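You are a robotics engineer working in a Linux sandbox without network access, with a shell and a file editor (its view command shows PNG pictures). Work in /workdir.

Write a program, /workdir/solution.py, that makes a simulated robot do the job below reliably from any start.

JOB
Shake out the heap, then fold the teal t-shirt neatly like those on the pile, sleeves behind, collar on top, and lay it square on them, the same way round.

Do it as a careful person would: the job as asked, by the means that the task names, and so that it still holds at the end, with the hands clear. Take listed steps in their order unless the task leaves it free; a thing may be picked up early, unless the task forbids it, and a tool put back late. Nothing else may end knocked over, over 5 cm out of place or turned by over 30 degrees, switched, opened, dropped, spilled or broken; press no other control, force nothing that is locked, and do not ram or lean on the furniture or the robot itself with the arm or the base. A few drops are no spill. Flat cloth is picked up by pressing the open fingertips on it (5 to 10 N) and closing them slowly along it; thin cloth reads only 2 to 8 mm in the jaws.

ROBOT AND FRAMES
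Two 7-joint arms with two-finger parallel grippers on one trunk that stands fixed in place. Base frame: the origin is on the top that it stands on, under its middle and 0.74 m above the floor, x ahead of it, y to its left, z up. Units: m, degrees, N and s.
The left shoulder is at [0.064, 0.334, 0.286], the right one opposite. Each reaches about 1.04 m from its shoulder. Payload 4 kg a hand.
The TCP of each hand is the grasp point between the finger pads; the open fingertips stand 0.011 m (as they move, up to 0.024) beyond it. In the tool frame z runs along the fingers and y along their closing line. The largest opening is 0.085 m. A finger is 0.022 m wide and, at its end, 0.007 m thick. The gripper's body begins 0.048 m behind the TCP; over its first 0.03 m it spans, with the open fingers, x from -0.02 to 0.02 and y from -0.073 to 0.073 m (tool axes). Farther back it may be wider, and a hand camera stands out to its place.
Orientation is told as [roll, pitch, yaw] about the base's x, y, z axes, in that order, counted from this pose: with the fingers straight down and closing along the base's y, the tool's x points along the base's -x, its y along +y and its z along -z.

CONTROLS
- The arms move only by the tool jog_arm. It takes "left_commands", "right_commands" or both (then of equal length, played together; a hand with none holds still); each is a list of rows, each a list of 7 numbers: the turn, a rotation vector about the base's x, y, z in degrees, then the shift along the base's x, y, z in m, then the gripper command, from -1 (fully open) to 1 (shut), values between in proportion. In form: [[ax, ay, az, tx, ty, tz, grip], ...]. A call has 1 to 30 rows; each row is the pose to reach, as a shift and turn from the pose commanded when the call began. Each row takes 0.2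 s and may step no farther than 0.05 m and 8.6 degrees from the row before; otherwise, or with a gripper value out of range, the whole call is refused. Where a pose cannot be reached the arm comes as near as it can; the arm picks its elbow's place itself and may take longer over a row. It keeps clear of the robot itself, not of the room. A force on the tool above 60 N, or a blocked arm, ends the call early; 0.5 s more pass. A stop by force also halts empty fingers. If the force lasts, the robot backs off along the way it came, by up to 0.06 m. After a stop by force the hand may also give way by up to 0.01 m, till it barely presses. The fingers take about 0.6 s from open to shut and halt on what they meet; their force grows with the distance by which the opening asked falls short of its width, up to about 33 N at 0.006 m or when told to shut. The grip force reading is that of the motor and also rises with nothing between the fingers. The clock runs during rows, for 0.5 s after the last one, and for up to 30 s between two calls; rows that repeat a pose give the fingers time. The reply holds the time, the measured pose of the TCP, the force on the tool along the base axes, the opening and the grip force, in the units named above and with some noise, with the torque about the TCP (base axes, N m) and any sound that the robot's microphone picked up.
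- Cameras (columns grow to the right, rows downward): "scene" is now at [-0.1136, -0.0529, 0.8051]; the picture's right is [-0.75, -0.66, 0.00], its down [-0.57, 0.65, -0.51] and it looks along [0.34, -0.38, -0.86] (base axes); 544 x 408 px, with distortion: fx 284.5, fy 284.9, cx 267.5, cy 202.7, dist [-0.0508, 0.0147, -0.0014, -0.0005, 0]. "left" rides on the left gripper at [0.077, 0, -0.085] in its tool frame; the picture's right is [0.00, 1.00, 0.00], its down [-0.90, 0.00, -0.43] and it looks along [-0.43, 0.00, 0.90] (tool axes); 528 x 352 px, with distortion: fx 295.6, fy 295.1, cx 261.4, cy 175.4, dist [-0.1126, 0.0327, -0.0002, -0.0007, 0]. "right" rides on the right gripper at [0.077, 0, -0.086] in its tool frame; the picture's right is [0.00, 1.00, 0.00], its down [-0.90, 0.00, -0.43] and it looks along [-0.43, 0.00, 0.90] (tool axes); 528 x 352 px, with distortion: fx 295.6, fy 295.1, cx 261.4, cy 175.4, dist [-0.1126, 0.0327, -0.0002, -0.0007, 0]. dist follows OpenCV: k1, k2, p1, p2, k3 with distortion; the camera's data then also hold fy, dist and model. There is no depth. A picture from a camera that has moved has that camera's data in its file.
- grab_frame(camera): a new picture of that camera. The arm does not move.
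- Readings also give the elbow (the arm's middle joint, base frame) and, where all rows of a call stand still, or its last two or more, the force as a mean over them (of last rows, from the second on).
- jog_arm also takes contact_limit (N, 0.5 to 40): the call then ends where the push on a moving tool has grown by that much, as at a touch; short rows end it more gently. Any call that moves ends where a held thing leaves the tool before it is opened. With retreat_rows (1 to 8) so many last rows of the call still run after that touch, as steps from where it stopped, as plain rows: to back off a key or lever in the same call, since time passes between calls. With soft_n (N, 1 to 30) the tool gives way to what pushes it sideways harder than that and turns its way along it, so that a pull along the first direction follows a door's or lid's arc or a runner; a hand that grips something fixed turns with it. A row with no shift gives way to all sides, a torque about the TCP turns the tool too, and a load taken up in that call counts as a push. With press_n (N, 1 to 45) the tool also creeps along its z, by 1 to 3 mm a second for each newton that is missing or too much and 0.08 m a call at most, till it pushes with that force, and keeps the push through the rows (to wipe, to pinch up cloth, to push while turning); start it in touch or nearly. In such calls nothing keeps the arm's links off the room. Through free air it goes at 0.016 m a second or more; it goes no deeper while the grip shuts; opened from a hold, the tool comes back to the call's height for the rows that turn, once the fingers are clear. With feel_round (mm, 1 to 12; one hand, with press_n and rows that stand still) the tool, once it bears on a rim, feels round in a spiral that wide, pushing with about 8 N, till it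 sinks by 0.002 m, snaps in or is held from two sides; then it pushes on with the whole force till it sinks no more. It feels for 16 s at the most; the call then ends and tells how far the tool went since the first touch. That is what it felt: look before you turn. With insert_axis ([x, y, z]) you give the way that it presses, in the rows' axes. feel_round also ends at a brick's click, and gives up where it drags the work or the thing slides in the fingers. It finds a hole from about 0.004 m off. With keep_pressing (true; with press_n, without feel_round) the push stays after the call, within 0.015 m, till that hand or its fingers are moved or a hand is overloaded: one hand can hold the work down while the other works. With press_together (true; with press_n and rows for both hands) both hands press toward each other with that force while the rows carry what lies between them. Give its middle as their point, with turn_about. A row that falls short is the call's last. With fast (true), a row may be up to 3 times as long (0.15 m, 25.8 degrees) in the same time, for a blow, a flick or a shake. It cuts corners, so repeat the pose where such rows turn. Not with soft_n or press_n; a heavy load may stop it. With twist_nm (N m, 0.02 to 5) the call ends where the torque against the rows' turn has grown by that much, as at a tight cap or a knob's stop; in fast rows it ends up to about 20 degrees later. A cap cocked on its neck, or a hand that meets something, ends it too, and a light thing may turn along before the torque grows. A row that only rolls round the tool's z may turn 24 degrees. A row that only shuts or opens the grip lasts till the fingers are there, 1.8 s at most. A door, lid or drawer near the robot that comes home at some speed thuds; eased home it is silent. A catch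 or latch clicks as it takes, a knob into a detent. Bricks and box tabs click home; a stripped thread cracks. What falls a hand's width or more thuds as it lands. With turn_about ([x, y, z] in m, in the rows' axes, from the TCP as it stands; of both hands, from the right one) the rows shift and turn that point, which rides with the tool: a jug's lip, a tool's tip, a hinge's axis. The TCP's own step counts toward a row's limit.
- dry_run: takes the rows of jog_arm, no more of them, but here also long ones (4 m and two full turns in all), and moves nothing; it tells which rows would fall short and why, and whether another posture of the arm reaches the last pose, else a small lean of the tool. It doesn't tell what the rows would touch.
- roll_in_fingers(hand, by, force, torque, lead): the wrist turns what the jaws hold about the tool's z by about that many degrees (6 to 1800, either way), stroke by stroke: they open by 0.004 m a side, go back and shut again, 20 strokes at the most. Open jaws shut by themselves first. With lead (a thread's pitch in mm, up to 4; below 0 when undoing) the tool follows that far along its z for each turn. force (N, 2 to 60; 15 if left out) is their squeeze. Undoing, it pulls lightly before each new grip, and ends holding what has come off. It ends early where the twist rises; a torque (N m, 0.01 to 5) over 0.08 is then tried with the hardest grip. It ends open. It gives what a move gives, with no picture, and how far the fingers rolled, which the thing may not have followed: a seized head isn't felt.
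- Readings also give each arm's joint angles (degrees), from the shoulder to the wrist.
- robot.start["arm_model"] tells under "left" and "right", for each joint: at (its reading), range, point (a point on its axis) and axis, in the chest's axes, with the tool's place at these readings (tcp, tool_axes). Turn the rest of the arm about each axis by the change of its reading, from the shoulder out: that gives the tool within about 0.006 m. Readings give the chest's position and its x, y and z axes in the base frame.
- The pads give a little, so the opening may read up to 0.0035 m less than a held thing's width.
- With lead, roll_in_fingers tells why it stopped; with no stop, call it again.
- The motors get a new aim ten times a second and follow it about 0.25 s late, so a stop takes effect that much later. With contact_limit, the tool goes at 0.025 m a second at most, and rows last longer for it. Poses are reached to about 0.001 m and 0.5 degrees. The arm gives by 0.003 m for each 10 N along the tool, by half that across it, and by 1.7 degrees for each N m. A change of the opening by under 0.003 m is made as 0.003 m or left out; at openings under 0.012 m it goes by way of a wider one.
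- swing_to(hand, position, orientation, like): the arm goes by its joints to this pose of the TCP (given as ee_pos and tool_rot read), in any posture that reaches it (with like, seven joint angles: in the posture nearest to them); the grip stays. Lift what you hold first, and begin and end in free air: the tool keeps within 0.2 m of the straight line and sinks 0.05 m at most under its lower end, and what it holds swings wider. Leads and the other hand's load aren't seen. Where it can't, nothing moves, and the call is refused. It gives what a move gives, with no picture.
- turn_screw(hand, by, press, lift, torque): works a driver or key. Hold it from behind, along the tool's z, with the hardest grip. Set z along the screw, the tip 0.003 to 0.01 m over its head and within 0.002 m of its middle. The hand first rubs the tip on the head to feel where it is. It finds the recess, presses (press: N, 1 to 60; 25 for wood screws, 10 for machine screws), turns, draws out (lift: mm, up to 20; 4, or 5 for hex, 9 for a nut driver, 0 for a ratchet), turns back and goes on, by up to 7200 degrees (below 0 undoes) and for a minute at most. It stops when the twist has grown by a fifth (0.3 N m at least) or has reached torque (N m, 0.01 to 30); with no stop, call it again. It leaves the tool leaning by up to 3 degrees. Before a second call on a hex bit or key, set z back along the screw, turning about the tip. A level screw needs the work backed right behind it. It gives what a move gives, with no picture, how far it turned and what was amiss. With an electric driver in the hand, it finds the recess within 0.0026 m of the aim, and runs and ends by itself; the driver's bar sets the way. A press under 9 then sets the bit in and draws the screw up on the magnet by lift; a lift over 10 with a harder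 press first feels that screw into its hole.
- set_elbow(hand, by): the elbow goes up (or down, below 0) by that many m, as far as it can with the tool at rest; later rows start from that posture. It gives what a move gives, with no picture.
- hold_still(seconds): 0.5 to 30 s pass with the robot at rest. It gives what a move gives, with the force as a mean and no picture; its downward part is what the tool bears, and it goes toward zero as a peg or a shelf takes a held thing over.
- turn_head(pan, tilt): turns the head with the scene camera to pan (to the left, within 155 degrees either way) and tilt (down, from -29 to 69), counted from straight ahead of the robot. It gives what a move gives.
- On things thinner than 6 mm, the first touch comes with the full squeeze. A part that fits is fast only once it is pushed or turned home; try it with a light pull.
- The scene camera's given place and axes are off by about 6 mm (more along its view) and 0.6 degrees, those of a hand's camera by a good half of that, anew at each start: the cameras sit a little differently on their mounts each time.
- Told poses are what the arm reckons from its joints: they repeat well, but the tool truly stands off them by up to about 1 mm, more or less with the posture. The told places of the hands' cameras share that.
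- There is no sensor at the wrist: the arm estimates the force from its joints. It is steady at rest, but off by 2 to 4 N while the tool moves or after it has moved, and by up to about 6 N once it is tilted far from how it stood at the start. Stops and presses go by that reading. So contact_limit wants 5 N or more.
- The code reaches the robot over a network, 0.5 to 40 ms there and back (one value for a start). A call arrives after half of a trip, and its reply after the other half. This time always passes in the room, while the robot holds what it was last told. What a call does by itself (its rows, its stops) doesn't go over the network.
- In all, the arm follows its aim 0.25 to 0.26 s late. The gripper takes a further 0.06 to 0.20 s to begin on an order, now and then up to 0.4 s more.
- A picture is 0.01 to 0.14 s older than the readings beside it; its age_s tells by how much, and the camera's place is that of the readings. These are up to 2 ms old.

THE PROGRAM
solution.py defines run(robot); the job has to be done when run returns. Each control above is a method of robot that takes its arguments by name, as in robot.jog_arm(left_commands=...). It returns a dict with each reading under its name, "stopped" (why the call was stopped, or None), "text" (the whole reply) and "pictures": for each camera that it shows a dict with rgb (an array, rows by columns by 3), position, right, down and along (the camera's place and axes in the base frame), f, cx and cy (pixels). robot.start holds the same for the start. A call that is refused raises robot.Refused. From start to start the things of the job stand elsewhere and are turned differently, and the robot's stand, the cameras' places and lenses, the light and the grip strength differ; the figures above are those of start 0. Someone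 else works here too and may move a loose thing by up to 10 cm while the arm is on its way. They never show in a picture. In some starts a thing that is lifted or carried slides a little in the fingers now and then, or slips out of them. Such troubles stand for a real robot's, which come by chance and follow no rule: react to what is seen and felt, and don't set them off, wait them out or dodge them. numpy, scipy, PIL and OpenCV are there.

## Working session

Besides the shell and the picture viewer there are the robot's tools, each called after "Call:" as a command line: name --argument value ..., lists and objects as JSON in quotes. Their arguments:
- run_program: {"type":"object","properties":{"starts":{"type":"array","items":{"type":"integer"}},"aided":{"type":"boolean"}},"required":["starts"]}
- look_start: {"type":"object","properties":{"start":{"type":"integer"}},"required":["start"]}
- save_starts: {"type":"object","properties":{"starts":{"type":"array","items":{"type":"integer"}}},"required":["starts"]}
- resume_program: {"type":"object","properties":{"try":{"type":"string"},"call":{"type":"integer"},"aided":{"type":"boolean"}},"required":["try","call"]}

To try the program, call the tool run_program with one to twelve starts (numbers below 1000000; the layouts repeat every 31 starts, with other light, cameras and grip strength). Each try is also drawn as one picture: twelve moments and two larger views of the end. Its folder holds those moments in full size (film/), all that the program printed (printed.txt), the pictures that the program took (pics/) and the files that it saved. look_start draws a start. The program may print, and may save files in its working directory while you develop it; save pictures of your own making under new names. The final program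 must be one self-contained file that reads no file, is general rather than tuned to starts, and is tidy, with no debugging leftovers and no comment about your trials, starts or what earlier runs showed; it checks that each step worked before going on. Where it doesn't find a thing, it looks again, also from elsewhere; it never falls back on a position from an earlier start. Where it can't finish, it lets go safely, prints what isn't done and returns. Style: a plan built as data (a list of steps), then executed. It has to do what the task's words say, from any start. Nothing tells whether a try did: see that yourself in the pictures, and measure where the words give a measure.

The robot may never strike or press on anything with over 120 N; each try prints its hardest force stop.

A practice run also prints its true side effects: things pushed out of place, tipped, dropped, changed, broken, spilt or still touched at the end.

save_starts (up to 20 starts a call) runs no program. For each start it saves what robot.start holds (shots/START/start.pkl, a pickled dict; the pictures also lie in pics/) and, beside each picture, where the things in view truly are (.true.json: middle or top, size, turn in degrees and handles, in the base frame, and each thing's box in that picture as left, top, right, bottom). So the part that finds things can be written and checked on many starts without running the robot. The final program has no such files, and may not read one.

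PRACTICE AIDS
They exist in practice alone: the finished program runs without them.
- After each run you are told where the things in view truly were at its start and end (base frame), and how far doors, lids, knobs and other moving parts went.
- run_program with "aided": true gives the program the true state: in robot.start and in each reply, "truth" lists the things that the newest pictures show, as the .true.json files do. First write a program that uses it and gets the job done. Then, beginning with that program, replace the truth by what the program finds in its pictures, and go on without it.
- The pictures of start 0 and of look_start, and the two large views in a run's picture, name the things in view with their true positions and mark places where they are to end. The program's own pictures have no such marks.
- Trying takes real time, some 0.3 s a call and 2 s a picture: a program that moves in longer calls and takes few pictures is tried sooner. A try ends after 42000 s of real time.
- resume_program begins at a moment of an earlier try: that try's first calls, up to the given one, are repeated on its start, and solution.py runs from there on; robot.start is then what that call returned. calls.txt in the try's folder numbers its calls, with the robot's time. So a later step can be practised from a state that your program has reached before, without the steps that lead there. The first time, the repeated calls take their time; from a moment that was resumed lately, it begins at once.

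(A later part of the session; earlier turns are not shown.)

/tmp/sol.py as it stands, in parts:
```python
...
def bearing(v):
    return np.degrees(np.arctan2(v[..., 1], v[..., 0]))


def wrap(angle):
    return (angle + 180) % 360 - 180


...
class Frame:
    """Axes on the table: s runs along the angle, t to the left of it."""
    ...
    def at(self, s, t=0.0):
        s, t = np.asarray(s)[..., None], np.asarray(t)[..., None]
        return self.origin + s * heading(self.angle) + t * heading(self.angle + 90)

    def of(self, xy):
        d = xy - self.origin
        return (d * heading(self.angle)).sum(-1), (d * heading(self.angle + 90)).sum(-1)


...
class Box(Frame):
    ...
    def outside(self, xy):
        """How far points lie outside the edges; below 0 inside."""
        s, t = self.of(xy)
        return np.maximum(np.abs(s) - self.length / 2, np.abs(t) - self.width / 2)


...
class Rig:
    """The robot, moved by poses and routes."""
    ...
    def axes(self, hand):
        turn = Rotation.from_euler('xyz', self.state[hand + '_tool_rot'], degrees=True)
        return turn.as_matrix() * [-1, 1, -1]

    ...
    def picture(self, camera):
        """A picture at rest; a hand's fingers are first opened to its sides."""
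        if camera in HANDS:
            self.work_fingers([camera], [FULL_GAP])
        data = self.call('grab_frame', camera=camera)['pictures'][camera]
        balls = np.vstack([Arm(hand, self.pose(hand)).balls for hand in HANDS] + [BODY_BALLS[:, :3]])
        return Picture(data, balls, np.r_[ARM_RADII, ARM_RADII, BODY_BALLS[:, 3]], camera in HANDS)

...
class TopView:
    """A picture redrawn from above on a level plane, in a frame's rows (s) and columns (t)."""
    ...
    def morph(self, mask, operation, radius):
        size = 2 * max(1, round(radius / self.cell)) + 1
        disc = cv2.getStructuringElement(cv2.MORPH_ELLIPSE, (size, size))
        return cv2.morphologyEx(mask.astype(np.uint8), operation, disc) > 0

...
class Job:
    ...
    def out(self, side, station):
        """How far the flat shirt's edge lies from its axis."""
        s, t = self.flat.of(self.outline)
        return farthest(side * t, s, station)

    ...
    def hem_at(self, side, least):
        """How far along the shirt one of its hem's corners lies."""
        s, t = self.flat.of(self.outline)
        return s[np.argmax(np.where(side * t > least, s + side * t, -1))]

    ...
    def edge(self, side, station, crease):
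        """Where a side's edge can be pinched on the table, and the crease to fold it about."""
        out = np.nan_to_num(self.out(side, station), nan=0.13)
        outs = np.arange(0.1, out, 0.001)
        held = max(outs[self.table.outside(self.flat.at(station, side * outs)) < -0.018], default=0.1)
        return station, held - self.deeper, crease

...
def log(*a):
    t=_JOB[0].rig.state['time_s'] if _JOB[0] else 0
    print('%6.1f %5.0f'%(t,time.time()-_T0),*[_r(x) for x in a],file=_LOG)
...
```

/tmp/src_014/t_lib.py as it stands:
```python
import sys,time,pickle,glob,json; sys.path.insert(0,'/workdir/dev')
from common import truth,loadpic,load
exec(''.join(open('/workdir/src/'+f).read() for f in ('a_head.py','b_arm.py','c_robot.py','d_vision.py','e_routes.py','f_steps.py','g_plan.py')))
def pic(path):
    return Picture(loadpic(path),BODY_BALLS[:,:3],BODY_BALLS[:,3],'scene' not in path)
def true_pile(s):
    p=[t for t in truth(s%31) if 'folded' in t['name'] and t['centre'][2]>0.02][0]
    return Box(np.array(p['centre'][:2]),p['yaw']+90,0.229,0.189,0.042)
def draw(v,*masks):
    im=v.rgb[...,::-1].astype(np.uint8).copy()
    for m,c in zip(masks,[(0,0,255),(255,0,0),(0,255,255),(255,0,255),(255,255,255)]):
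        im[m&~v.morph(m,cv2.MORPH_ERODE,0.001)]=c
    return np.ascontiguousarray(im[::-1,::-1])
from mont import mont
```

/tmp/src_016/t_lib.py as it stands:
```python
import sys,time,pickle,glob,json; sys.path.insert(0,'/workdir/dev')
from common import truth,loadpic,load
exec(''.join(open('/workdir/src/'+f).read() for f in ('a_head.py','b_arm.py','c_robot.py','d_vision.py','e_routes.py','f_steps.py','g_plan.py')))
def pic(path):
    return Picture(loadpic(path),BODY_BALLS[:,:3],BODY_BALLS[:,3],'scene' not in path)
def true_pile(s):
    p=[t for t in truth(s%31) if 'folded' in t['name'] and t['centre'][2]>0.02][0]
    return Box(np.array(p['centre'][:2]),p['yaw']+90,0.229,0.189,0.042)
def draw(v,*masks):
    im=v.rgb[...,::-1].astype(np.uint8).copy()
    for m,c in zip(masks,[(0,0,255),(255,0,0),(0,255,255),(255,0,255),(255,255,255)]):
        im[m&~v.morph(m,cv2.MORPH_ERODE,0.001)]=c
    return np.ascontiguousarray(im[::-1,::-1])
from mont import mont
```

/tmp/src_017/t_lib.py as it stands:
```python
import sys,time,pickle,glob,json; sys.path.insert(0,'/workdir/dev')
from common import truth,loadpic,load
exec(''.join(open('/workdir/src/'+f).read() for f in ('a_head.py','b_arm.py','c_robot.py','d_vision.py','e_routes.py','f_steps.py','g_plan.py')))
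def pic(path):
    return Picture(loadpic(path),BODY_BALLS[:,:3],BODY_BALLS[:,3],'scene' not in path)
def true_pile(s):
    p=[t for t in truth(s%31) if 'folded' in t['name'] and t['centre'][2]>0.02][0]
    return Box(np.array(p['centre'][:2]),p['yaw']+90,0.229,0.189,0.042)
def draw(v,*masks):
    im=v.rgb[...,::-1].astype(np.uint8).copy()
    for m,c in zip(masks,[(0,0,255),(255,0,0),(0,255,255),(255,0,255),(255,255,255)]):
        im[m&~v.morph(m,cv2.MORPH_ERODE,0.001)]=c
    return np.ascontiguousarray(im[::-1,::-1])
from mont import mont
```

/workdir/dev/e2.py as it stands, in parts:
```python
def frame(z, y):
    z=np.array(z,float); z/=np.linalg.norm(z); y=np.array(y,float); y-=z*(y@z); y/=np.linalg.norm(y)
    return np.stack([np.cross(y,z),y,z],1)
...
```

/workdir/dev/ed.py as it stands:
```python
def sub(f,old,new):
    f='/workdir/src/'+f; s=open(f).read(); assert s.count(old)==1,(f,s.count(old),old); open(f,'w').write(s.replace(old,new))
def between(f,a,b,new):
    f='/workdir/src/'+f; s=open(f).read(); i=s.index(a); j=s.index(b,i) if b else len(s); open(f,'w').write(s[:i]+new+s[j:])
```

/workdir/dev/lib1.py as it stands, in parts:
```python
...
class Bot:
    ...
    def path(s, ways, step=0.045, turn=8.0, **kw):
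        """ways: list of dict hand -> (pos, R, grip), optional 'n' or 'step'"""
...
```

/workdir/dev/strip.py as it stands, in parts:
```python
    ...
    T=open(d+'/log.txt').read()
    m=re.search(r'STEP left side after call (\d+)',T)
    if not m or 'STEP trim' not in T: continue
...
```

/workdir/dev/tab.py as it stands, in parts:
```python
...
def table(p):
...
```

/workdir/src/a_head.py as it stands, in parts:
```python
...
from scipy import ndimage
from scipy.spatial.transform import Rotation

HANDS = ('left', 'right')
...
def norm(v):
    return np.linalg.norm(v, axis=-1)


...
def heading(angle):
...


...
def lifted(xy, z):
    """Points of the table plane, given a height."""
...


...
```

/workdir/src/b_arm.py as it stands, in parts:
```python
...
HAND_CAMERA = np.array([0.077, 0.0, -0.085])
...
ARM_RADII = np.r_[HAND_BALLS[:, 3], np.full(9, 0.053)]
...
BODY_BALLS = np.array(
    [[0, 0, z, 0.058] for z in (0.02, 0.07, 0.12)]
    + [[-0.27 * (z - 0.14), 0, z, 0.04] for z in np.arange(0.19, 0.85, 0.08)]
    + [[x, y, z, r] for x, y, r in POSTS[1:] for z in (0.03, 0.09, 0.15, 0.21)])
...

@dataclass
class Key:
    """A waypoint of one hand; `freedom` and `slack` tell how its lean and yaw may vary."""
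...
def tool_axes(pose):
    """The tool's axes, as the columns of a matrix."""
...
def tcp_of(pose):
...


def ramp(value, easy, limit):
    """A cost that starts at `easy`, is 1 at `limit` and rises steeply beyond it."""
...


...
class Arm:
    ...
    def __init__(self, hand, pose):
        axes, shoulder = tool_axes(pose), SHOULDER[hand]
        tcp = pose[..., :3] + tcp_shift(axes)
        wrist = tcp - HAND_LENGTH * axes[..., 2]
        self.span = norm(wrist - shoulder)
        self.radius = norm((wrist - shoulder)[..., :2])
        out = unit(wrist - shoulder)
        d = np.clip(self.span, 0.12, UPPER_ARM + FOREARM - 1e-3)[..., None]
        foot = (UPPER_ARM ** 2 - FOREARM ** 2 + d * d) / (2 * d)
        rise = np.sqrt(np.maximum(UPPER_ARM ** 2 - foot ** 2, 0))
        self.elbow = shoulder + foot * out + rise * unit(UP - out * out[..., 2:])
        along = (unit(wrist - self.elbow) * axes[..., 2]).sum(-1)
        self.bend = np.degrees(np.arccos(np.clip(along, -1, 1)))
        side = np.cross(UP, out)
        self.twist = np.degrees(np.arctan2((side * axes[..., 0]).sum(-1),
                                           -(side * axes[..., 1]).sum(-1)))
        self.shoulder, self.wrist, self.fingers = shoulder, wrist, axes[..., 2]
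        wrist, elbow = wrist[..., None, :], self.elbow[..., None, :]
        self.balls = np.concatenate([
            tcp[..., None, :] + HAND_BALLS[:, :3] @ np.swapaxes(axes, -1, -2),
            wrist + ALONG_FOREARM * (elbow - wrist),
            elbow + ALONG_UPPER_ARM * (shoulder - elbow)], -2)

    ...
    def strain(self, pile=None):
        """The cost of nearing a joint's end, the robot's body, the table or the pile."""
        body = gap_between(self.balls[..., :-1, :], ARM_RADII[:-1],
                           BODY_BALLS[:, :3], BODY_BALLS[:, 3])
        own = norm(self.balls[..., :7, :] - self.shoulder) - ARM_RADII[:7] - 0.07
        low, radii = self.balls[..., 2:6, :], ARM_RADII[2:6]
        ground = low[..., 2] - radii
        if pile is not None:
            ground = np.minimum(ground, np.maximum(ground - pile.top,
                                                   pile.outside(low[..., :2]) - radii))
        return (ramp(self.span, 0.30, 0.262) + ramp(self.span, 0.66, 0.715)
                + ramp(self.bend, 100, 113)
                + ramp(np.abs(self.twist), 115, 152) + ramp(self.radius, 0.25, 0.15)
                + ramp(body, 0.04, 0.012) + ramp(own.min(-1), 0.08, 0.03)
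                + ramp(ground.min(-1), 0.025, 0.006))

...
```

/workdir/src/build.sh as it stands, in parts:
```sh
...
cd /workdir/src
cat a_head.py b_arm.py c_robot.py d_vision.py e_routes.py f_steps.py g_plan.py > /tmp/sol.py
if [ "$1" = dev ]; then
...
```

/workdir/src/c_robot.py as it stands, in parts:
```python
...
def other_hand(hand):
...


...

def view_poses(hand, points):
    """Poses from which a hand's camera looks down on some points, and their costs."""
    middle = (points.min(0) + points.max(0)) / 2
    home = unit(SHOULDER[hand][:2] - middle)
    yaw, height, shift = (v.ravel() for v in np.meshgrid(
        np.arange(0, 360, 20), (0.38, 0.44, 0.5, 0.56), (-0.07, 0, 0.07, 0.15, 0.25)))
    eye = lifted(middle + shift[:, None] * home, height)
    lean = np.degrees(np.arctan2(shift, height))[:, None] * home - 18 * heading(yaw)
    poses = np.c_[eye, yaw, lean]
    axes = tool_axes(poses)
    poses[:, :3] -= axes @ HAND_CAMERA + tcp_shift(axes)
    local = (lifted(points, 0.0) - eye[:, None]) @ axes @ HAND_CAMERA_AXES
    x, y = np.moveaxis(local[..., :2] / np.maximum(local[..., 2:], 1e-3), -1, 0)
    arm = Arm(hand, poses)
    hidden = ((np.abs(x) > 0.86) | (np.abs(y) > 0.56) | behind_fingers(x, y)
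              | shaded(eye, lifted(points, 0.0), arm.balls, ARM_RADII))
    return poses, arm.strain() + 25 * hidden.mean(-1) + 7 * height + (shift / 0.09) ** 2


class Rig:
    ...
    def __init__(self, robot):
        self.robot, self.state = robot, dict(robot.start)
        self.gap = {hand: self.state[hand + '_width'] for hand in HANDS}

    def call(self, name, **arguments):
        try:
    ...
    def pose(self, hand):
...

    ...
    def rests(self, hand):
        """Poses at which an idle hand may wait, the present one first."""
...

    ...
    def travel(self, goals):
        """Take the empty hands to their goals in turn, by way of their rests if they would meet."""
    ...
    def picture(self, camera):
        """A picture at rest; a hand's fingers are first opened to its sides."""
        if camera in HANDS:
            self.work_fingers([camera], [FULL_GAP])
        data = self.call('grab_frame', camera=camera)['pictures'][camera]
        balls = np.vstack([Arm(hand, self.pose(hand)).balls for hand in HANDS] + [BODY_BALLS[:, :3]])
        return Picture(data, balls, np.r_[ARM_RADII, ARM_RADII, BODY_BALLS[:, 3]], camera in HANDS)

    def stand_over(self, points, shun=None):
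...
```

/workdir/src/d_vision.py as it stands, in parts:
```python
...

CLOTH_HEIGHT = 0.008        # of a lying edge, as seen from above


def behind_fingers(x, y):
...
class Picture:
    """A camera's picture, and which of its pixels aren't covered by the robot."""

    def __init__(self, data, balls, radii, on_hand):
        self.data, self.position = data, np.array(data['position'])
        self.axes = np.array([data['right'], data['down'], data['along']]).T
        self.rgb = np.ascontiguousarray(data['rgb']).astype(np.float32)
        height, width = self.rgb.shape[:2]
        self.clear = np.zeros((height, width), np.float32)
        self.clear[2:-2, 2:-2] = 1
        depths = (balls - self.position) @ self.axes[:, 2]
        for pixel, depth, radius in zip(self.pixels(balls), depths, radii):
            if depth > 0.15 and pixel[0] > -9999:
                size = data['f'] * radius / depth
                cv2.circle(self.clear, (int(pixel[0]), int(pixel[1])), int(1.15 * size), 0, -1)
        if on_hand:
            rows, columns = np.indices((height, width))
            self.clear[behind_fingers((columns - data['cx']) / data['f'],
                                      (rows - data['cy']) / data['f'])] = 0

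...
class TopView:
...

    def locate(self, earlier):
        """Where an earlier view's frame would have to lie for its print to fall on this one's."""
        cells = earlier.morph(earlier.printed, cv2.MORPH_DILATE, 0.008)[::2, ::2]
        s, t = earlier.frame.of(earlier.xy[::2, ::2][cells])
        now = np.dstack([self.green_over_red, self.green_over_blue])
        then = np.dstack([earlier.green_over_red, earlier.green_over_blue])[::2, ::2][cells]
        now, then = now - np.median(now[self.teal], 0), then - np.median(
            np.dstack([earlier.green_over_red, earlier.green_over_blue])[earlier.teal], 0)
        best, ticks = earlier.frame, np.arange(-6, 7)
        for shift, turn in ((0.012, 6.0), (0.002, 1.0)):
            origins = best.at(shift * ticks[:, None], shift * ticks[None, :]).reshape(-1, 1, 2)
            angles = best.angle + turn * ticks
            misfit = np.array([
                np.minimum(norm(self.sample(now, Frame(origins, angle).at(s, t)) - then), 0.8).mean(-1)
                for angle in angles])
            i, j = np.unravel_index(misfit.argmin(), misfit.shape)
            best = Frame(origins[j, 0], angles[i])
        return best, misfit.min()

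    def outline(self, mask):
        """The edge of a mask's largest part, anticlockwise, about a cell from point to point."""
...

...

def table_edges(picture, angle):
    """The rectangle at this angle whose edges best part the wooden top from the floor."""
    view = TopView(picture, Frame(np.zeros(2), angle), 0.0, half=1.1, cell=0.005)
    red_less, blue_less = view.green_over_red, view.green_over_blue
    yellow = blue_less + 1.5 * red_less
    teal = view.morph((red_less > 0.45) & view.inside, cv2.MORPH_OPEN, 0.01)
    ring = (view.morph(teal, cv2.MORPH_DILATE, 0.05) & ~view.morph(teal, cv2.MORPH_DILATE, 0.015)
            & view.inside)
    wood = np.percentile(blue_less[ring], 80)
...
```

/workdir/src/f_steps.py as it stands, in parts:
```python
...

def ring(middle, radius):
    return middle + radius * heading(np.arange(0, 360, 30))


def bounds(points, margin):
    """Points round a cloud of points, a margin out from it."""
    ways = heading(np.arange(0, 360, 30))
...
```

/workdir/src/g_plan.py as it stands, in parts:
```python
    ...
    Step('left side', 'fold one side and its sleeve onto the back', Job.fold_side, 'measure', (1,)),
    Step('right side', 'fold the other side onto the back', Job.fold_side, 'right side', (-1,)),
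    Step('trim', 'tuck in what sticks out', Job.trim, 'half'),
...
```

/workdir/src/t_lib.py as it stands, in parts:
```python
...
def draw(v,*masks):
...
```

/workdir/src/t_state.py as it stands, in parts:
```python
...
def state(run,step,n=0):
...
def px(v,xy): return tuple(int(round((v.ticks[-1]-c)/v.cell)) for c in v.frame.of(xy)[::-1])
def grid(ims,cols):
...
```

```bash
cd /workdir/src; cat > /tmp/a.py <<'E'
import sys; sys.path.insert(0,'/workdir/src')
from t_state import *
V={224:(-22,-13),232:(-22,-13),229:(-22,-13),225:(-30,-5),231:(-30,-5),242:(-30,-5),226:(-30,-15)}
R={1:[],-1:[]}
for d in sorted(glob.glob('/workdir/runs/02[23]*')):
    r=d.split('/')[-1]; n=int(r.split('start')[1]); js=[state(r,k) for k in ('left side','right side','trim')]
    if js[2] is None or js[0].on_pile: continue
    cs,ch=np.array(V.get(n,(-12,-5)))/1000
    for side,a,b in ((1,js[0],js[1]),(-1,js[1],js[2])):
        half=a.pile.width/2; hem=a.hem_at(side,0.1); T=[]
        for s,seen,c,bulge in ((0.11,0.11,cs,0.008),(hem-0.018,hem-0.038,ch,0.001)):
            w=a.out(-side,seen)-half-c-bulge; T.append(half+c-(w if abs(w)<0.035 else 0))
        mid=np.interp(0.23,[0.11,hem-0.018],T)
        drag=-side*(a.flat.of(b.true_neck[:2])[1]-a.flat.of(a.true_neck[:2])[1])
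        opp=[b.out(-side,s)-a.out(-side,s) for s in (0.23,0.38)]
        R[side].append([n,*np.round(1000*np.array([a.out(side,0.11),a.edge(side,0.11,0)[1],a.out(side,0.23),a.out(side,hem-0.018),T[0],T[1],b.out(side,0.06)-T[0],b.out(side,0.12)-T[0],b.out(side,0.23)-mid,b.out(side,0.38)-T[1],drag,*opp]))])
np.set_printoptions(precision=1,suppress=True,linewidth=150)
for k in R:
    A=np.array(R[k]); A=A[A[:,1].argsort()]; print('run out held out23 outhem | Ts Th | e06 e12 e23 e38 | drag opp23 opp38'); print(A.astype(int)); print(A.mean(0)); print(A.std(0))
E
python3 /tmp/a.py
```

```text
run out held out23 outhem | Ts Th | e06 e12 e23 e38 | drag opp23 opp38
[[206 190 190 150 155  80  87  -9  -3   0  -8   0  -1  -1]
 [231 193 192 156 155  63  88  -3   3  -1  -8  -1  -1  -1]
 [216 198 197 162 155  81  88   5   3   2  -1  -3  -2  -4]
 [224 198 198 155 156  71  80  -3   3   3  -2   0  -1   0]
 [214 198 198 161 155  78  85   5   3   3   2  -2  -1  -2]
 [229 200 200 161 152  71  80  10   6   0  -3  -4  -1   0]
 [244 202 202 162 151  81  88  -4  -3  -5  -8  -5   2   2]
 [200 204 204 156 152  82  89  10  14  14   3  -1  -4  -6]
 [186 206 205 165 154  80  87  12   9   9   8  -4  -1   0]
 [242 208 208 164 148  61  86   4   4  -5  -7  -7   1   0]
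 [210 210 209 148 157  81  88  -4  -8   1  -1   0  -6  -4]
 [232 213 212 172 148  70  79  -1  -1   2   2  -1   0   0]
 [230 214 214 155 153  79  86  14   6  10   5  -1  -1  -1]
 [222 216 215 155 146  79  86  10   1  -3   2  -2   6   5]
 [199 223 222 163 150  81  88   2  -6  -9 -13  -2   8  10]
 [191 228 228 165 146  81  88  -3   0 -10  -9  -3  -2  -2]
 [234 229 229 161 156  81  88 -16 -16 -19  -9  13  11   6]
 [203 230 230 158 153  80  87   5  -4   0   0  -2  -5  -4]
 [240 232 232 157 158  81  88  -5 -17 -12 -14  -2  -1   0]
 [225 235 234 158 151  59  84 -10  -8  -7  -9  18   8   0]
 [209 237 237 160 156  80  87   4  -3  -4  -2  -1   4   5]
 [226 238 237 161 157  62  77  -3  -4 -14 -12  -3  14  15]]
[218.8 213.7 213.3 159.3 152.9  75.5  85.6   0.9  -1.   -2.   -3.8  -0.6   1.2   0.8]
[16.2 15.  15.   5.2  3.5  7.6  3.4  7.6  7.2  7.7  6.   5.4  5.1  4.7]
run out held out23 outhem | Ts Th | e06 e12 e23 e38 | drag opp23 opp38
[[234 174 174 170 166 105  98   0   4  10   7   1   4   3]
 [240 177 176 152 156 103 104 -17 -18 -12 -11  -1  20  19]
 [210 179 179 145 147  96  91 -10  -8  -8  -4  -3   2   0]
 [203 180 179 149 153  94  89 -13  -9  -3  -2  -1   4   0]
 [186 181 176 156 166  77  80  -8  -4   2   4  37  -7 -11]
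 [206 182 181 147 157  91  96   7  -1  -6  -9   0   5   9]
 [222 184 183 154 164  83  84  -2  -4   4   4   0   7   1]
 [232 189 150 153 173  79  78  -6  -4  -2  -2   0   1  -3]
 [214 192 192 154 158  83  84 -10 -10  -3   1  34  -2  -4]
 [226 198 198 170 178  73  88  -8  -9  -3  -7   1  22  16]
 [191 203 202 147 165  89  98  -2  -5  -4  -5  -1  16  14]
 [199 205 205 161 175  95 102 -11 -12  -3  -9   0  19  18]
 [225 207 206 157 157  76  95 -15 -10 -13 -19   2  10   3]
 [231 215 214 150 160  68  95  13   8  -7  -8  -1   1   7]
 [242 217 217 150 166  64  95   0   1 -10 -16   0   2   2]
 [216 219 219 151 161  86  89  -4  -4  -1  -3   0   2   1]
 [224 221 221 149 165  76  83   5   4   2   1   0   3   5]
 [200 222 221 152 144  76  85  12  11   7   1  11 -10  -5]
 [244 227 226 154 165  92  96 -10  -9  -6  -9   0  11  10]
 [229 230 230 153 165  72  85   8   4   0  -5   1   0   0]
 [230 234 233 149 153  81  82   3   5   2   3   5  -7  -7]
 [209 244 244 159 163  90  91  -8  -6  -3   1  -2   8   6]]
[218.8 203.6 201.2 153.7 161.7  84.   90.4  -3.5  -3.5  -2.6  -4.    3.8   5.    3.8]
[16.2 20.8 23.6  6.4  8.1 10.8  7.1  8.4  7.1  5.6  6.5 10.4  8.4  7.8]
```

```bash
cd /workdir/src; cat > /tmp/a.py <<'E'
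import sys; sys.path.insert(0,'/workdir/src')
from t_state import *
def feat(v):
    g=np.dstack([np.log(v.rgb.mean(-1)+6),v.green_over_red,v.green_over_blue]); g=cv2.GaussianBlur(g,(0,0),1.2)-cv2.GaussianBlur(g,(0,0),4)
    ok=v.morph(v.clear&~v.cloth&(v.rgb.max(-1)>70),cv2.MORPH_ERODE,0.03)
    return np.clip(g,-0.05,0.05)*ok[...,None]
for n in (226,199,240,191,244,222,234,209,230,200,224,229):
    js=[state('02[23]*t%d'%n,k) for k in ('left side','right side','trim')]
    f=Frame(js[0].flat.at(0.22),js[0].flat.angle); vs=[TopView(j.view.picture,f,0.0,half=0.33) for j in js]; F=[feat(v)*(js[0].table.outside(v.xy)<0.01)[...,None] for v in vs]
    out=[]
    for a,b in ((0,1),(1,2)):
        c=cv2.matchTemplate(F[b].astype(np.float32),F[a][15:-15,15:-15].astype(np.float32),cv2.TM_CCORR); out.append((np.array(np.unravel_index(c.argmax(),c.shape))-15)*2)
    T=open(glob.glob('/workdir/runs/02[23]*t%d/log.txt'%n)[0]).read()
    print(n,[re.search(r'look v\d+_%s.png (\w)'%k,T)[1] for k in ('measure','leftside','rightside')],'eyes',[np.round(1000*np.array(f.of(v.picture.position[:2]))).astype(int).tolist() for v in vs],'yaw',[int(wrap(bearing(v.picture.axes[:2,0])-f.angle)) for v in vs],'shift',*out)
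E
python3 /tmp/a.py
```

```text
226 ['r', 'r', 'r'] eyes [[6, 38], [-139, 10], [-37, -42]] yaw [91, -165, -29] shift [ 12 -10] [-6 18]
199 ['r', 'l', 'l'] eyes [[20, 2], [5, 68], [12, -36]] yaw [-45, -165, -165] shift [-4 -8] [0 0]
240 ['l', 'l', 'r'] eyes [[9, -9], [7, -7], [2, -48]] yaw [134, 134, -5] shift [0 0] [-2 10]
191 ['r', 'l', 'r'] eyes [[-46, -2], [-4, 61], [15, -32]] yaw [-162, -163, -23] shift [16 -8] [0 8]
244 ['r', 'r', 'r'] eyes [[4, -10], [-54, -41], [-60, -65]] yaw [-161, -160, -22] shift [ 4 -2] [-8 16]
222 ['r', 'l', 'l'] eyes [[-44, -16], [-2, 66], [-8, 42]] yaw [-161, -162, 138] shift [ 0 -4] [-2  4]
234 ['l', 'l', 'l'] eyes [[22, -11], [-25, 63], [47, -94]] yaw [133, -165, 152] shift [ 4 -6] [-20  10]
209 ['l', 'l', 'r'] eyes [[19, -31], [7, -31], [1, -63]] yaw [133, -146, -6] shift [ 2 -6] [2 4]
230 ['l', 'r', 'r'] eyes [[29, 9], [-64, -14], [10, -32]] yaw [-15, -17, -15] shift [0 0] [0 0]
200 ['l', 'r', 'l'] eyes [[4, -9], [15, 17], [-51, 7]] yaw [-167, 52, -8] shift [-6  4] [ 8 -6]
224 ['r', 'r', 'l'] eyes [[147, 68], [135, 57], [-5, -48]] yaw [124, 124, -14] shift [ 0 -2] [2 6]
229 ['r', 'r', 'l'] eyes [[-108, -84], [-124, -96], [-4, -52]] yaw [-16, -16, -153] shift [0 0] [-16   2]
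```

```bash
cd /workdir/src; cat ../dev/ed.py; cat > /tmp/e.py <<'E'
from ed import *
# ---- arm
sub('b_arm.py',"""        self.shoulder, self.wrist, self.fingers = shoulder, wrist, axes[..., 2]
""","""        self.shoulder, self.wrist, self.fingers = shoulder, wrist, axes[..., 2]
        self.lean = norm(pose[..., 4:6])
""")
sub('b_arm.py',"""                + ramp(self.bend, 100, 113)
                + ramp(np.abs(self.twist), 115, 152) + ramp(self.radius, 0.25, 0.15)""",
"""                + ramp(self.bend, 100, 113) + ramp(self.radius, 0.25, 0.15)
                + ramp(np.abs(self.twist) + 0.4 * np.minimum(self.lean, 35), 122, 165)""")
# ---- robot
sub('c_robot.py',"""        self.gap = {hand: self.state[hand + '_width'] for hand in HANDS}
""","""        self.gap = {hand: self.state[hand + '_width'] for hand in HANDS}
        self.camera_error = {}      # by how much each is off to its right and down, in effect
""")
sub('c_robot.py',"""        return Picture(data, balls, np.r_[ARM_RADII, ARM_RADII, BODY_BALLS[:, 3]], camera in HANDS)
""","""        return Picture(data, balls, np.r_[ARM_RADII, ARM_RADII, BODY_BALLS[:, 3]], camera in HANDS,
                       self.camera_error.get(camera, (0.0, 0.0)))

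    def calibrate(self, hand, xy):
        \"\"\"Find a hand camera's error from two looks at a place, with the hand turned round.\"\"\"
        poses, cost = view_poses(hand, ring(xy, 0.12), heights=(0.5,))
        eyes = tcp_of(poses) + tool_axes(poses) @ HAND_CAMERA
        pairs = (cost[:, None] + cost + 8 * heading(poses[:, None, 3] - poses[:, 3])[..., 0]
                 + 1e4 * norm(eyes[:, None] - eyes))
        idle, views = other_hand(hand), []
        for i in np.unravel_index(pairs.argmin(), pairs.shape):
            if not self.travel({hand: poses[i], idle: self.rests(idle)[3]}):
                return
            views.append(TopView(self.picture(hand), Frame(xy, 0.0), half=0.24, cell=0.001))
        shift, likeness = views[1].shift_from(views[0])
        if likeness > 0.4:
            turned = (views[1].picture.axes - views[0].picture.axes)[:, :2]
            self.camera_error[hand] = np.linalg.lstsq(turned, lifted(shift, 0.0), rcond=None)[0]
""")
sub('c_robot.py',"def view_poses(hand, points):","def view_poses(hand, points, heights=(0.38, 0.44, 0.5, 0.56)):")
sub('c_robot.py',"np.arange(0, 360, 20), (0.38, 0.44, 0.5, 0.56), (-0.07","np.arange(0, 360, 20), heights, (-0.07")
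# ---- vision
sub('d_vision.py',"""    def __init__(self, data, balls, radii, on_hand):
        self.data, self.position = data, np.array(data['position'])
        self.axes = np.array([data['right'], data['down'], data['along']]).T
""","""    def __init__(self, data, balls, radii, on_hand, error=(0.0, 0.0)):
        self.data, self.axes = data, np.array([data['right'], data['down'], data['along']]).T
        self.position = data['position'] - self.axes[:, :2] @ error
""")
sub('d_vision.py',"""    def locate(self, earlier):
        \"\"\"Where an earlier view's frame would have to lie for its print to fall on this one's.\"\"\"
""","""    def detail(self):
        \"\"\"The fine changes of brightness and colour.\"\"\"
        layers = np.dstack([np.log(self.rgb.mean(-1) + 6), self.green_over_red, self.green_over_blue])
        fine, coarse = (cv2.GaussianBlur(layers, (0, 0), blur / self.cell) for blur in (0.003, 0.008))
        return np.clip(fine - coarse, -0.15, 0.15) * self.morph(self.clear, cv2.MORPH_ERODE, 0.015)[..., None]

    def shift_from(self, other, most=0.035):
        \"\"\"By how much things lie elsewhere than in another view, and how alike the two are then.\"\"\"
        cells = round(most / self.cell)
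        fits = cv2.matchTemplate(self.detail(), other.detail()[cells:-cells, cells:-cells], cv2.TM_CCORR_NORMED)
        shift = self.cell * (np.array(np.unravel_index(fits.argmax(), fits.shape)) - cells)
        return self.frame.at(*shift) - self.frame.origin, fits.max()

    def locate(self, earlier, about):
        \"\"\"Where an earlier view's frame would have to lie for its print to fall on this one's.\"\"\"
""")
sub('d_vision.py',"best, ticks = earlier.frame, np.arange(-6, 7)","best, ticks = about, np.arange(-6, 7)")
sub('d_vision.py',"def table_edges(",'''def find_neck(outline, flat):
    """The point at a flat shirt's collar about which its shoulders mirror each other."""
    nearest = KDTree(outline)
    for step in (0.008, 0.002):
        s, t = flat.of(outline)
        shoulders = outline[(np.abs(t) < 0.12) & (s < s.min() + 0.1)]
        shifts, turns = (v.reshape(-1, 1) for v in np.meshgrid(*[step * np.arange(-6, 7)] * 2))
        axes = Frame(flat.at(s.min(), shifts), flat.angle + 200 * turns)
        s, t = axes.of(shoulders)
        best = np.minimum(nearest.query(axes.at(s, -t))[0], 0.015).sum(-1).argmin()
        flat = Frame(axes.origin[best, 0], axes.angle[best, 0])
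    return flat.origin


def table_edges(''')
sub('a_head.py',"from scipy.spatial.transform","from scipy.spatial import KDTree\nfrom scipy.spatial.transform")
sub('f_steps.py','''def ring(middle, radius):
    return middle + radius * heading(np.arange(0, 360, 30))


''','')
sub('a_head.py','''@dataclass
class Frame:''','''def ring(middle, radius):
    return middle + radius * heading(np.arange(0, 360, 30))


@dataclass
class Frame:''')
E
PYTHONPATH=../dev python3 /tmp/e.py; cat > /tmp/a.py <<'E'
import sys; sys.path.insert(0,'/workdir/src')
from t_state import *
out=[]
for d in sorted(glob.glob('/workdir/runs/02[0123]*')):
    r=d.split('/')[-1]
    j=state(r,'left side'); j0=state(r,'measure')
    if j is None or j.true_neck is None: continue
    n=find_neck(j.outline,j0.flat); out.append((r[-3:],int(1000*Frame(n,j0.flat.angle).of(j.true_neck[:2])[1])))
print(*['%s:%d'%o for o in out]); print(np.mean([o[1] for o in out]),np.std([o[1] for o in out]))
E
python3 /tmp/a.py
```

```text
def sub(f,old,new):
    f='/workdir/src/'+f; s=open(f).read(); assert s.count(old)==1,(f,s.count(old),old); open(f,'w').write(s.replace(old,new))
def between(f,a,b,new):
    f='/workdir/src/'+f; s=open(f).read(); i=s.index(a); j=s.index(b,i) if b else len(s); open(f,'w').write(s[:i]+new+s[j:])
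124:-1 125:0 126:2 128:5 129:2 130:-3 137:-53 140:-56 142:0 143:-5 145:0 150:-1 156:0 157:3 159:0 160:-2 161:-1 162:-41 163:-2 164:-1 165:1 167:-1 173:-5 176:-2 186:-6 191:6 196:-4 197:-2 199:-2 200:3 203:0 206:5 209:-3 210:6 214:-2 216:1 222:-34 224:3 225:-4 226:0 229:-5 230:-1 231:1 232:8 234:-1 240:2 242:-5 244:3
-4.0 13.282193593931186
```

```bash
cd /workdir/src; cat > /tmp/e.py <<'E'
from ed import *
between('d_vision.py',"def find_neck(","def table_edges(",'''def find_neck(outline, flat):
    """The middle of a flat shirt's collar: where its upper edge best follows a neckline."""
    s, t = flat.of(outline)
    across, middles = np.arange(-0.085, 0.086, 0.002), np.arange(-0.07, 0.07, 0.001)
    ticks = np.arange(-0.16, 0.16, 0.002)
    edge = np.where(np.abs(t - ticks[:, None]) < 0.002, s, s.min() + 0.1).min(-1)
    left_over = np.interp(middles[:, None] + across, ticks, edge) - np.interp(np.abs(across), *NECKLINE.T)
    return flat.at(s.min(), middles[np.abs(detrend(left_over)).mean(-1).argmin()])


''')
sub('d_vision.py',"CLOTH_HEIGHT = 0.008        # of a lying edge, as seen from above\n","CLOTH_HEIGHT = 0.008        # of a lying edge, as seen from above\nNECKLINE = np.array([(0, 0.009), (0.025, 0.007), (0.047, 0), (0.058, 0.009), (0.085, 0.021)])   # out, down\n")
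sub('a_head.py',"from scipy.spatial import KDTree\n","from scipy.signal import detrend\n")
E
PYTHONPATH=../dev python3 /tmp/e.py; python3 /tmp/a.py
```

```text
124:-1 125:3 126:-3 128:-71 129:2 130:0 137:-5 140:-94 142:-3 143:-5 145:6 150:2 156:-3 157:0 159:4 160:-2 161:-5 162:-1 163:-2 164:-3 165:1 167:-2 173:-9 176:3 186:-3 191:6 196:-2 197:1 199:-2 200:1 203:0 206:7 209:-3 210:4 214:-4 216:1 222:-81 224:1 225:-4 226:0 229:-3 230:-3 231:0 232:6 234:0 240:4 242:-6 244:3
-5.520833333333333 20.175262888966007
```

```bash
cd /workdir/src; cat > /tmp/b.py <<'E'
import sys; sys.path.insert(0,'/workdir/src')
from t_state import *
ims=[]
for r in '020*128 020*140 023*222 021*173'.split():
    j=state(r,'left side'); j0=state(r,'measure'); v=TopView(j.view.picture,Frame(j0.flat.at(0.15),j0.flat.angle+180),half=0.24,cell=0.0012); im=draw(v)
    for p in j.outline: cv2.circle(im,px(v,p),0,(0,0,255),-1)
    cv2.circle(im,px(v,find_neck(j.outline,j0.flat)),3,(0,0,255),-1); cv2.circle(im,px(v,j.true_neck[:2]),3,(255,0,255),-1); ims.append(im)
grid(ims,4)
E
python3 /tmp/b.py
```

```text
(no output)
```

View /workdir/pics/v.png

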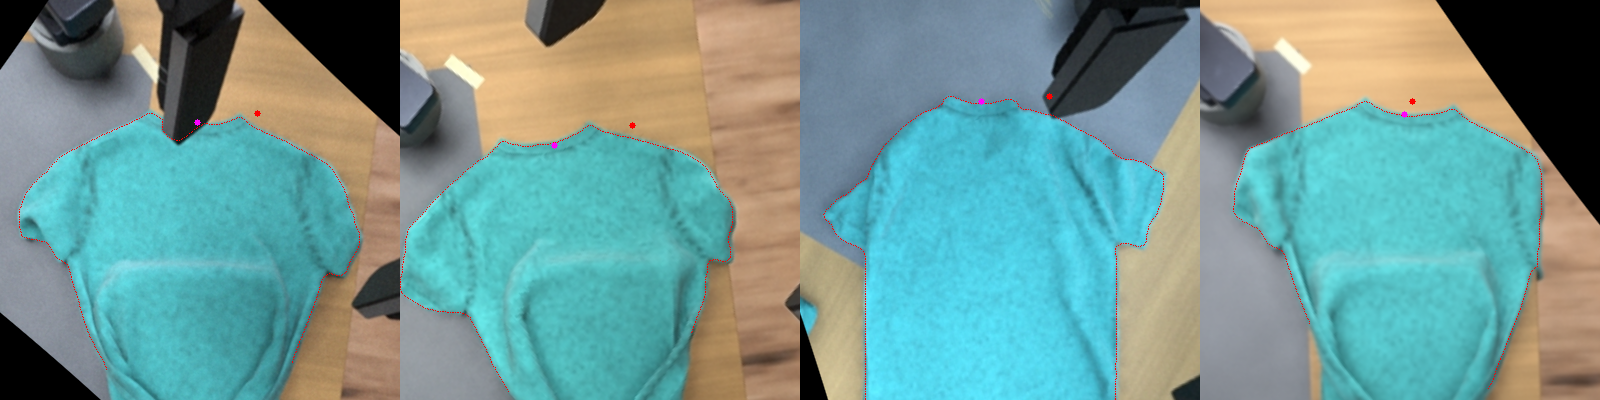

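```bash
cd /workdir/src; cat > /tmp/e.py <<'E'
from ed import *
between('d_vision.py',"def find_neck(","def table_edges(",'''def find_neck(outline, flat):
    """The middle of a flat shirt's collar: where its upper edge best follows a neckline."""
    s, t = flat.of(outline)
    ticks, across, middles = (np.arange(-most, most + 1e-3, 0.002) for most in (0.16, 0.08, 0.07))
    edge = np.where(np.abs(t - ticks[:, None]) < 0.002, s, s.min() + 0.1).min(-1)
    misfit = (np.interp(middles[:, None] + across, ticks, edge) - np.interp(np.abs(across), *NECKLINE.T)
              - np.linspace(-0.16, 0.16, 9)[:, None, None] * across)
    misfit = np.minimum(np.abs(misfit - np.median(misfit, -1, keepdims=True)), 0.008)
    return flat.at(s.min(), middles[misfit.mean(-1).min(0).argmin()])


''')
sub('a_head.py',"from scipy.signal import detrend\n","")
E
PYTHONPATH=../dev python3 /tmp/e.py; python3 /tmp/a.py
```

```text
124:-5 125:-6 126:8 128:-6 129:4 130:-7 137:-3 140:15 142:-5 143:-1 145:-5 150:-7 156:8 157:-2 159:-7 160:-2 161:4 162:-3 163:-2 164:-1 165:1 167:-1 173:-11 176:-10 186:0 191:4 196:-2 197:-8 199:-2 200:0 203:-1 206:7 209:-5 210:4 214:-8 216:9 222:-7 224:1 225:-6 226:1 229:-5 230:-1 231:0 232:6 234:-1 240:4 242:-4 244:3
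-1.1458333333333333 5.373505929299997
```

```bash
cd /workdir/src; cat > /tmp/e.py <<'E'
from ed import *
between('d_vision.py',"    misfit = (np.interp(middles","    misfit = np.minimum(np.abs(misfit",'''    necklines = [np.interp(np.abs(across) / wider, *NECKLINE.T) + slant * across
                 for wider in (0.85, 1.0, 1.15) for slant in np.linspace(-0.16, 0.16, 17)]
    misfit = np.interp(middles[:, None] + across, ticks, edge) - np.array(necklines)[:, None]
''')
E
PYTHONPATH=../dev python3 /tmp/e.py; python3 /tmp/a.py
```

```text
124:0 125:0 126:2 128:1 129:2 130:-3 137:4 140:7 142:0 143:-5 145:2 150:-1 156:0 157:3 159:-1 160:0 161:-1 162:-1 163:-2 164:-3 165:1 167:-1 173:-5 176:-2 186:-4 191:4 196:-4 197:-2 199:-2 200:1 203:0 206:7 209:-5 210:6 214:-2 216:3 222:0 224:1 225:-4 226:0 229:-3 230:-1 231:0 232:6 234:-1 240:4 242:-6 244:3
-0.041666666666666664 3.1421750251838123
```

```bash
cd /workdir/src
cat > /tmp/a.py <<'E'
import sys; sys.path.insert(0,'/workdir/src')
from t_state import *
for d in sorted(glob.glob('/workdir/runs/02[23]*')):
    r=d.split('/')[-1]; a=state(r,'stack'); h=state(r,'half')
    if a is None or a.on_pile: continue
    s,t=a.flat.of(a.folded.origin); L=a.folded.length; v=a.view
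    top,mis=v.locate(a.pile_view,a.folded)
    print(r,'hem %.0f fold %.0f collar %.0f L %.0f W %.0f t %.0f turn %.1f | neck before %.0f after %.0f t %.0f | print from fold %.0f'%(1000*a.strip,1000*(s-L/2),1000*(s+L/2),1000*L,1000*a.folded.width,1000*t,wrap(a.folded.angle-a.flat.angle),1000*a.flat.of(h.true_neck[:2])[0],*1000*np.array(a.flat.of(a.true_neck[:2])),1000*(a.folded.of(top.origin)[0]+L/2-a.pile.length/2)))
E
python3 /tmp/a.py
```

```text
022_start186 hem 437 fold 248 collar 472 L 224 W 179 t 1 turn -0.5 | neck before 14 after 422 t -9 | print from fold 44
022_start191 hem 443 fold 260 collar 475 L 215 W 187 t -14 turn 3.5 | neck before 9 after 466 t 21 | print from fold -3
022_start199 hem 441 fold 248 collar 470 L 222 W 206 t 3 turn 0.5 | neck before 15 after 469 t 22 | print from fold -2
022_start200 hem 436 fold 246 collar 459 L 214 W 192 t 6 turn 1.5 | neck before 12 after 460 t -6 | print from fold -11
022_start203 hem 440 fold 255 collar 472 L 217 W 182 t -2 turn 6.5 | neck before 7 after 472 t 10 | print from fold 1
022_start206 hem 436 fold 258 collar 467 L 209 W 193 t 1 turn -6.0 | neck before 3 after 468 t 7 | print from fold -3
022_start209 hem 446 fold 254 collar 471 L 218 W 197 t 1 turn -1.5 | neck before 11 after 477 t 4 | print from fold -6
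022_start210 hem 434 fold 248 collar 459 L 211 W 177 t -6 turn -0.5 | neck before 8 after 462 t 13 | print from fold -5
022_start214 hem 429 fold 255 collar 470 L 214 W 171 t 6 turn -3.5 | neck before 6 after 438 t 4 | print from fold 16
022_start216 hem 424 fold 253 collar 472 L 219 W 178 t 1 turn 6.5 | neck before 11 after 460 t 6 | print from fold 9
023_start222 hem 437 fold 244 collar 454 L 210 W 192 t 2 turn 3.0 | neck before 13 after 457 t 6 | print from fold -18
023_start224 hem 440 fold 266 collar 501 L 235 W 174 t 3 turn 7.5 | neck before -0 after 487 t 27 | print from fold 15
023_start226 hem 445 fold 260 collar 486 L 227 W 163 t -9 turn -2.0 | neck before 15 after 481 t 0 | print from fold 9
023_start229 hem 431 fold 260 collar 465 L 205 W 160 t -9 turn 6.5 | neck before 6 after 441 t -1 | print from fold 5
023_start230 hem 437 fold 242 collar 460 L 219 W 193 t -7 turn 7.5 | neck before 14 after 462 t -6 | print from fold -7
023_start232 hem 441 fold 261 collar 481 L 220 W 160 t -8 turn 3.5 | neck before 26 after 468 t 20 | print from fold 4
023_start234 hem 440 fold 234 collar 456 L 222 W 198 t -9 turn 3.0 | neck before 10 after 463 t 7 | print from fold 5
023_start240 hem 440 fold 248 collar 465 L 216 W 198 t -4 turn 3.0 | neck before 9 after 464 t 13 | print from fold -12
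023_start242 hem 432 fold 260 collar 488 L 228 W 168 t -6 turn 7.0 | neck before 9 after 481 t 5 | print from fold 12
023_start244 hem 435 fold 249 collar 467 L 217 W 185 t -19 turn 2.5 | neck before 10 after 462 t -1 | print from fold 8
```

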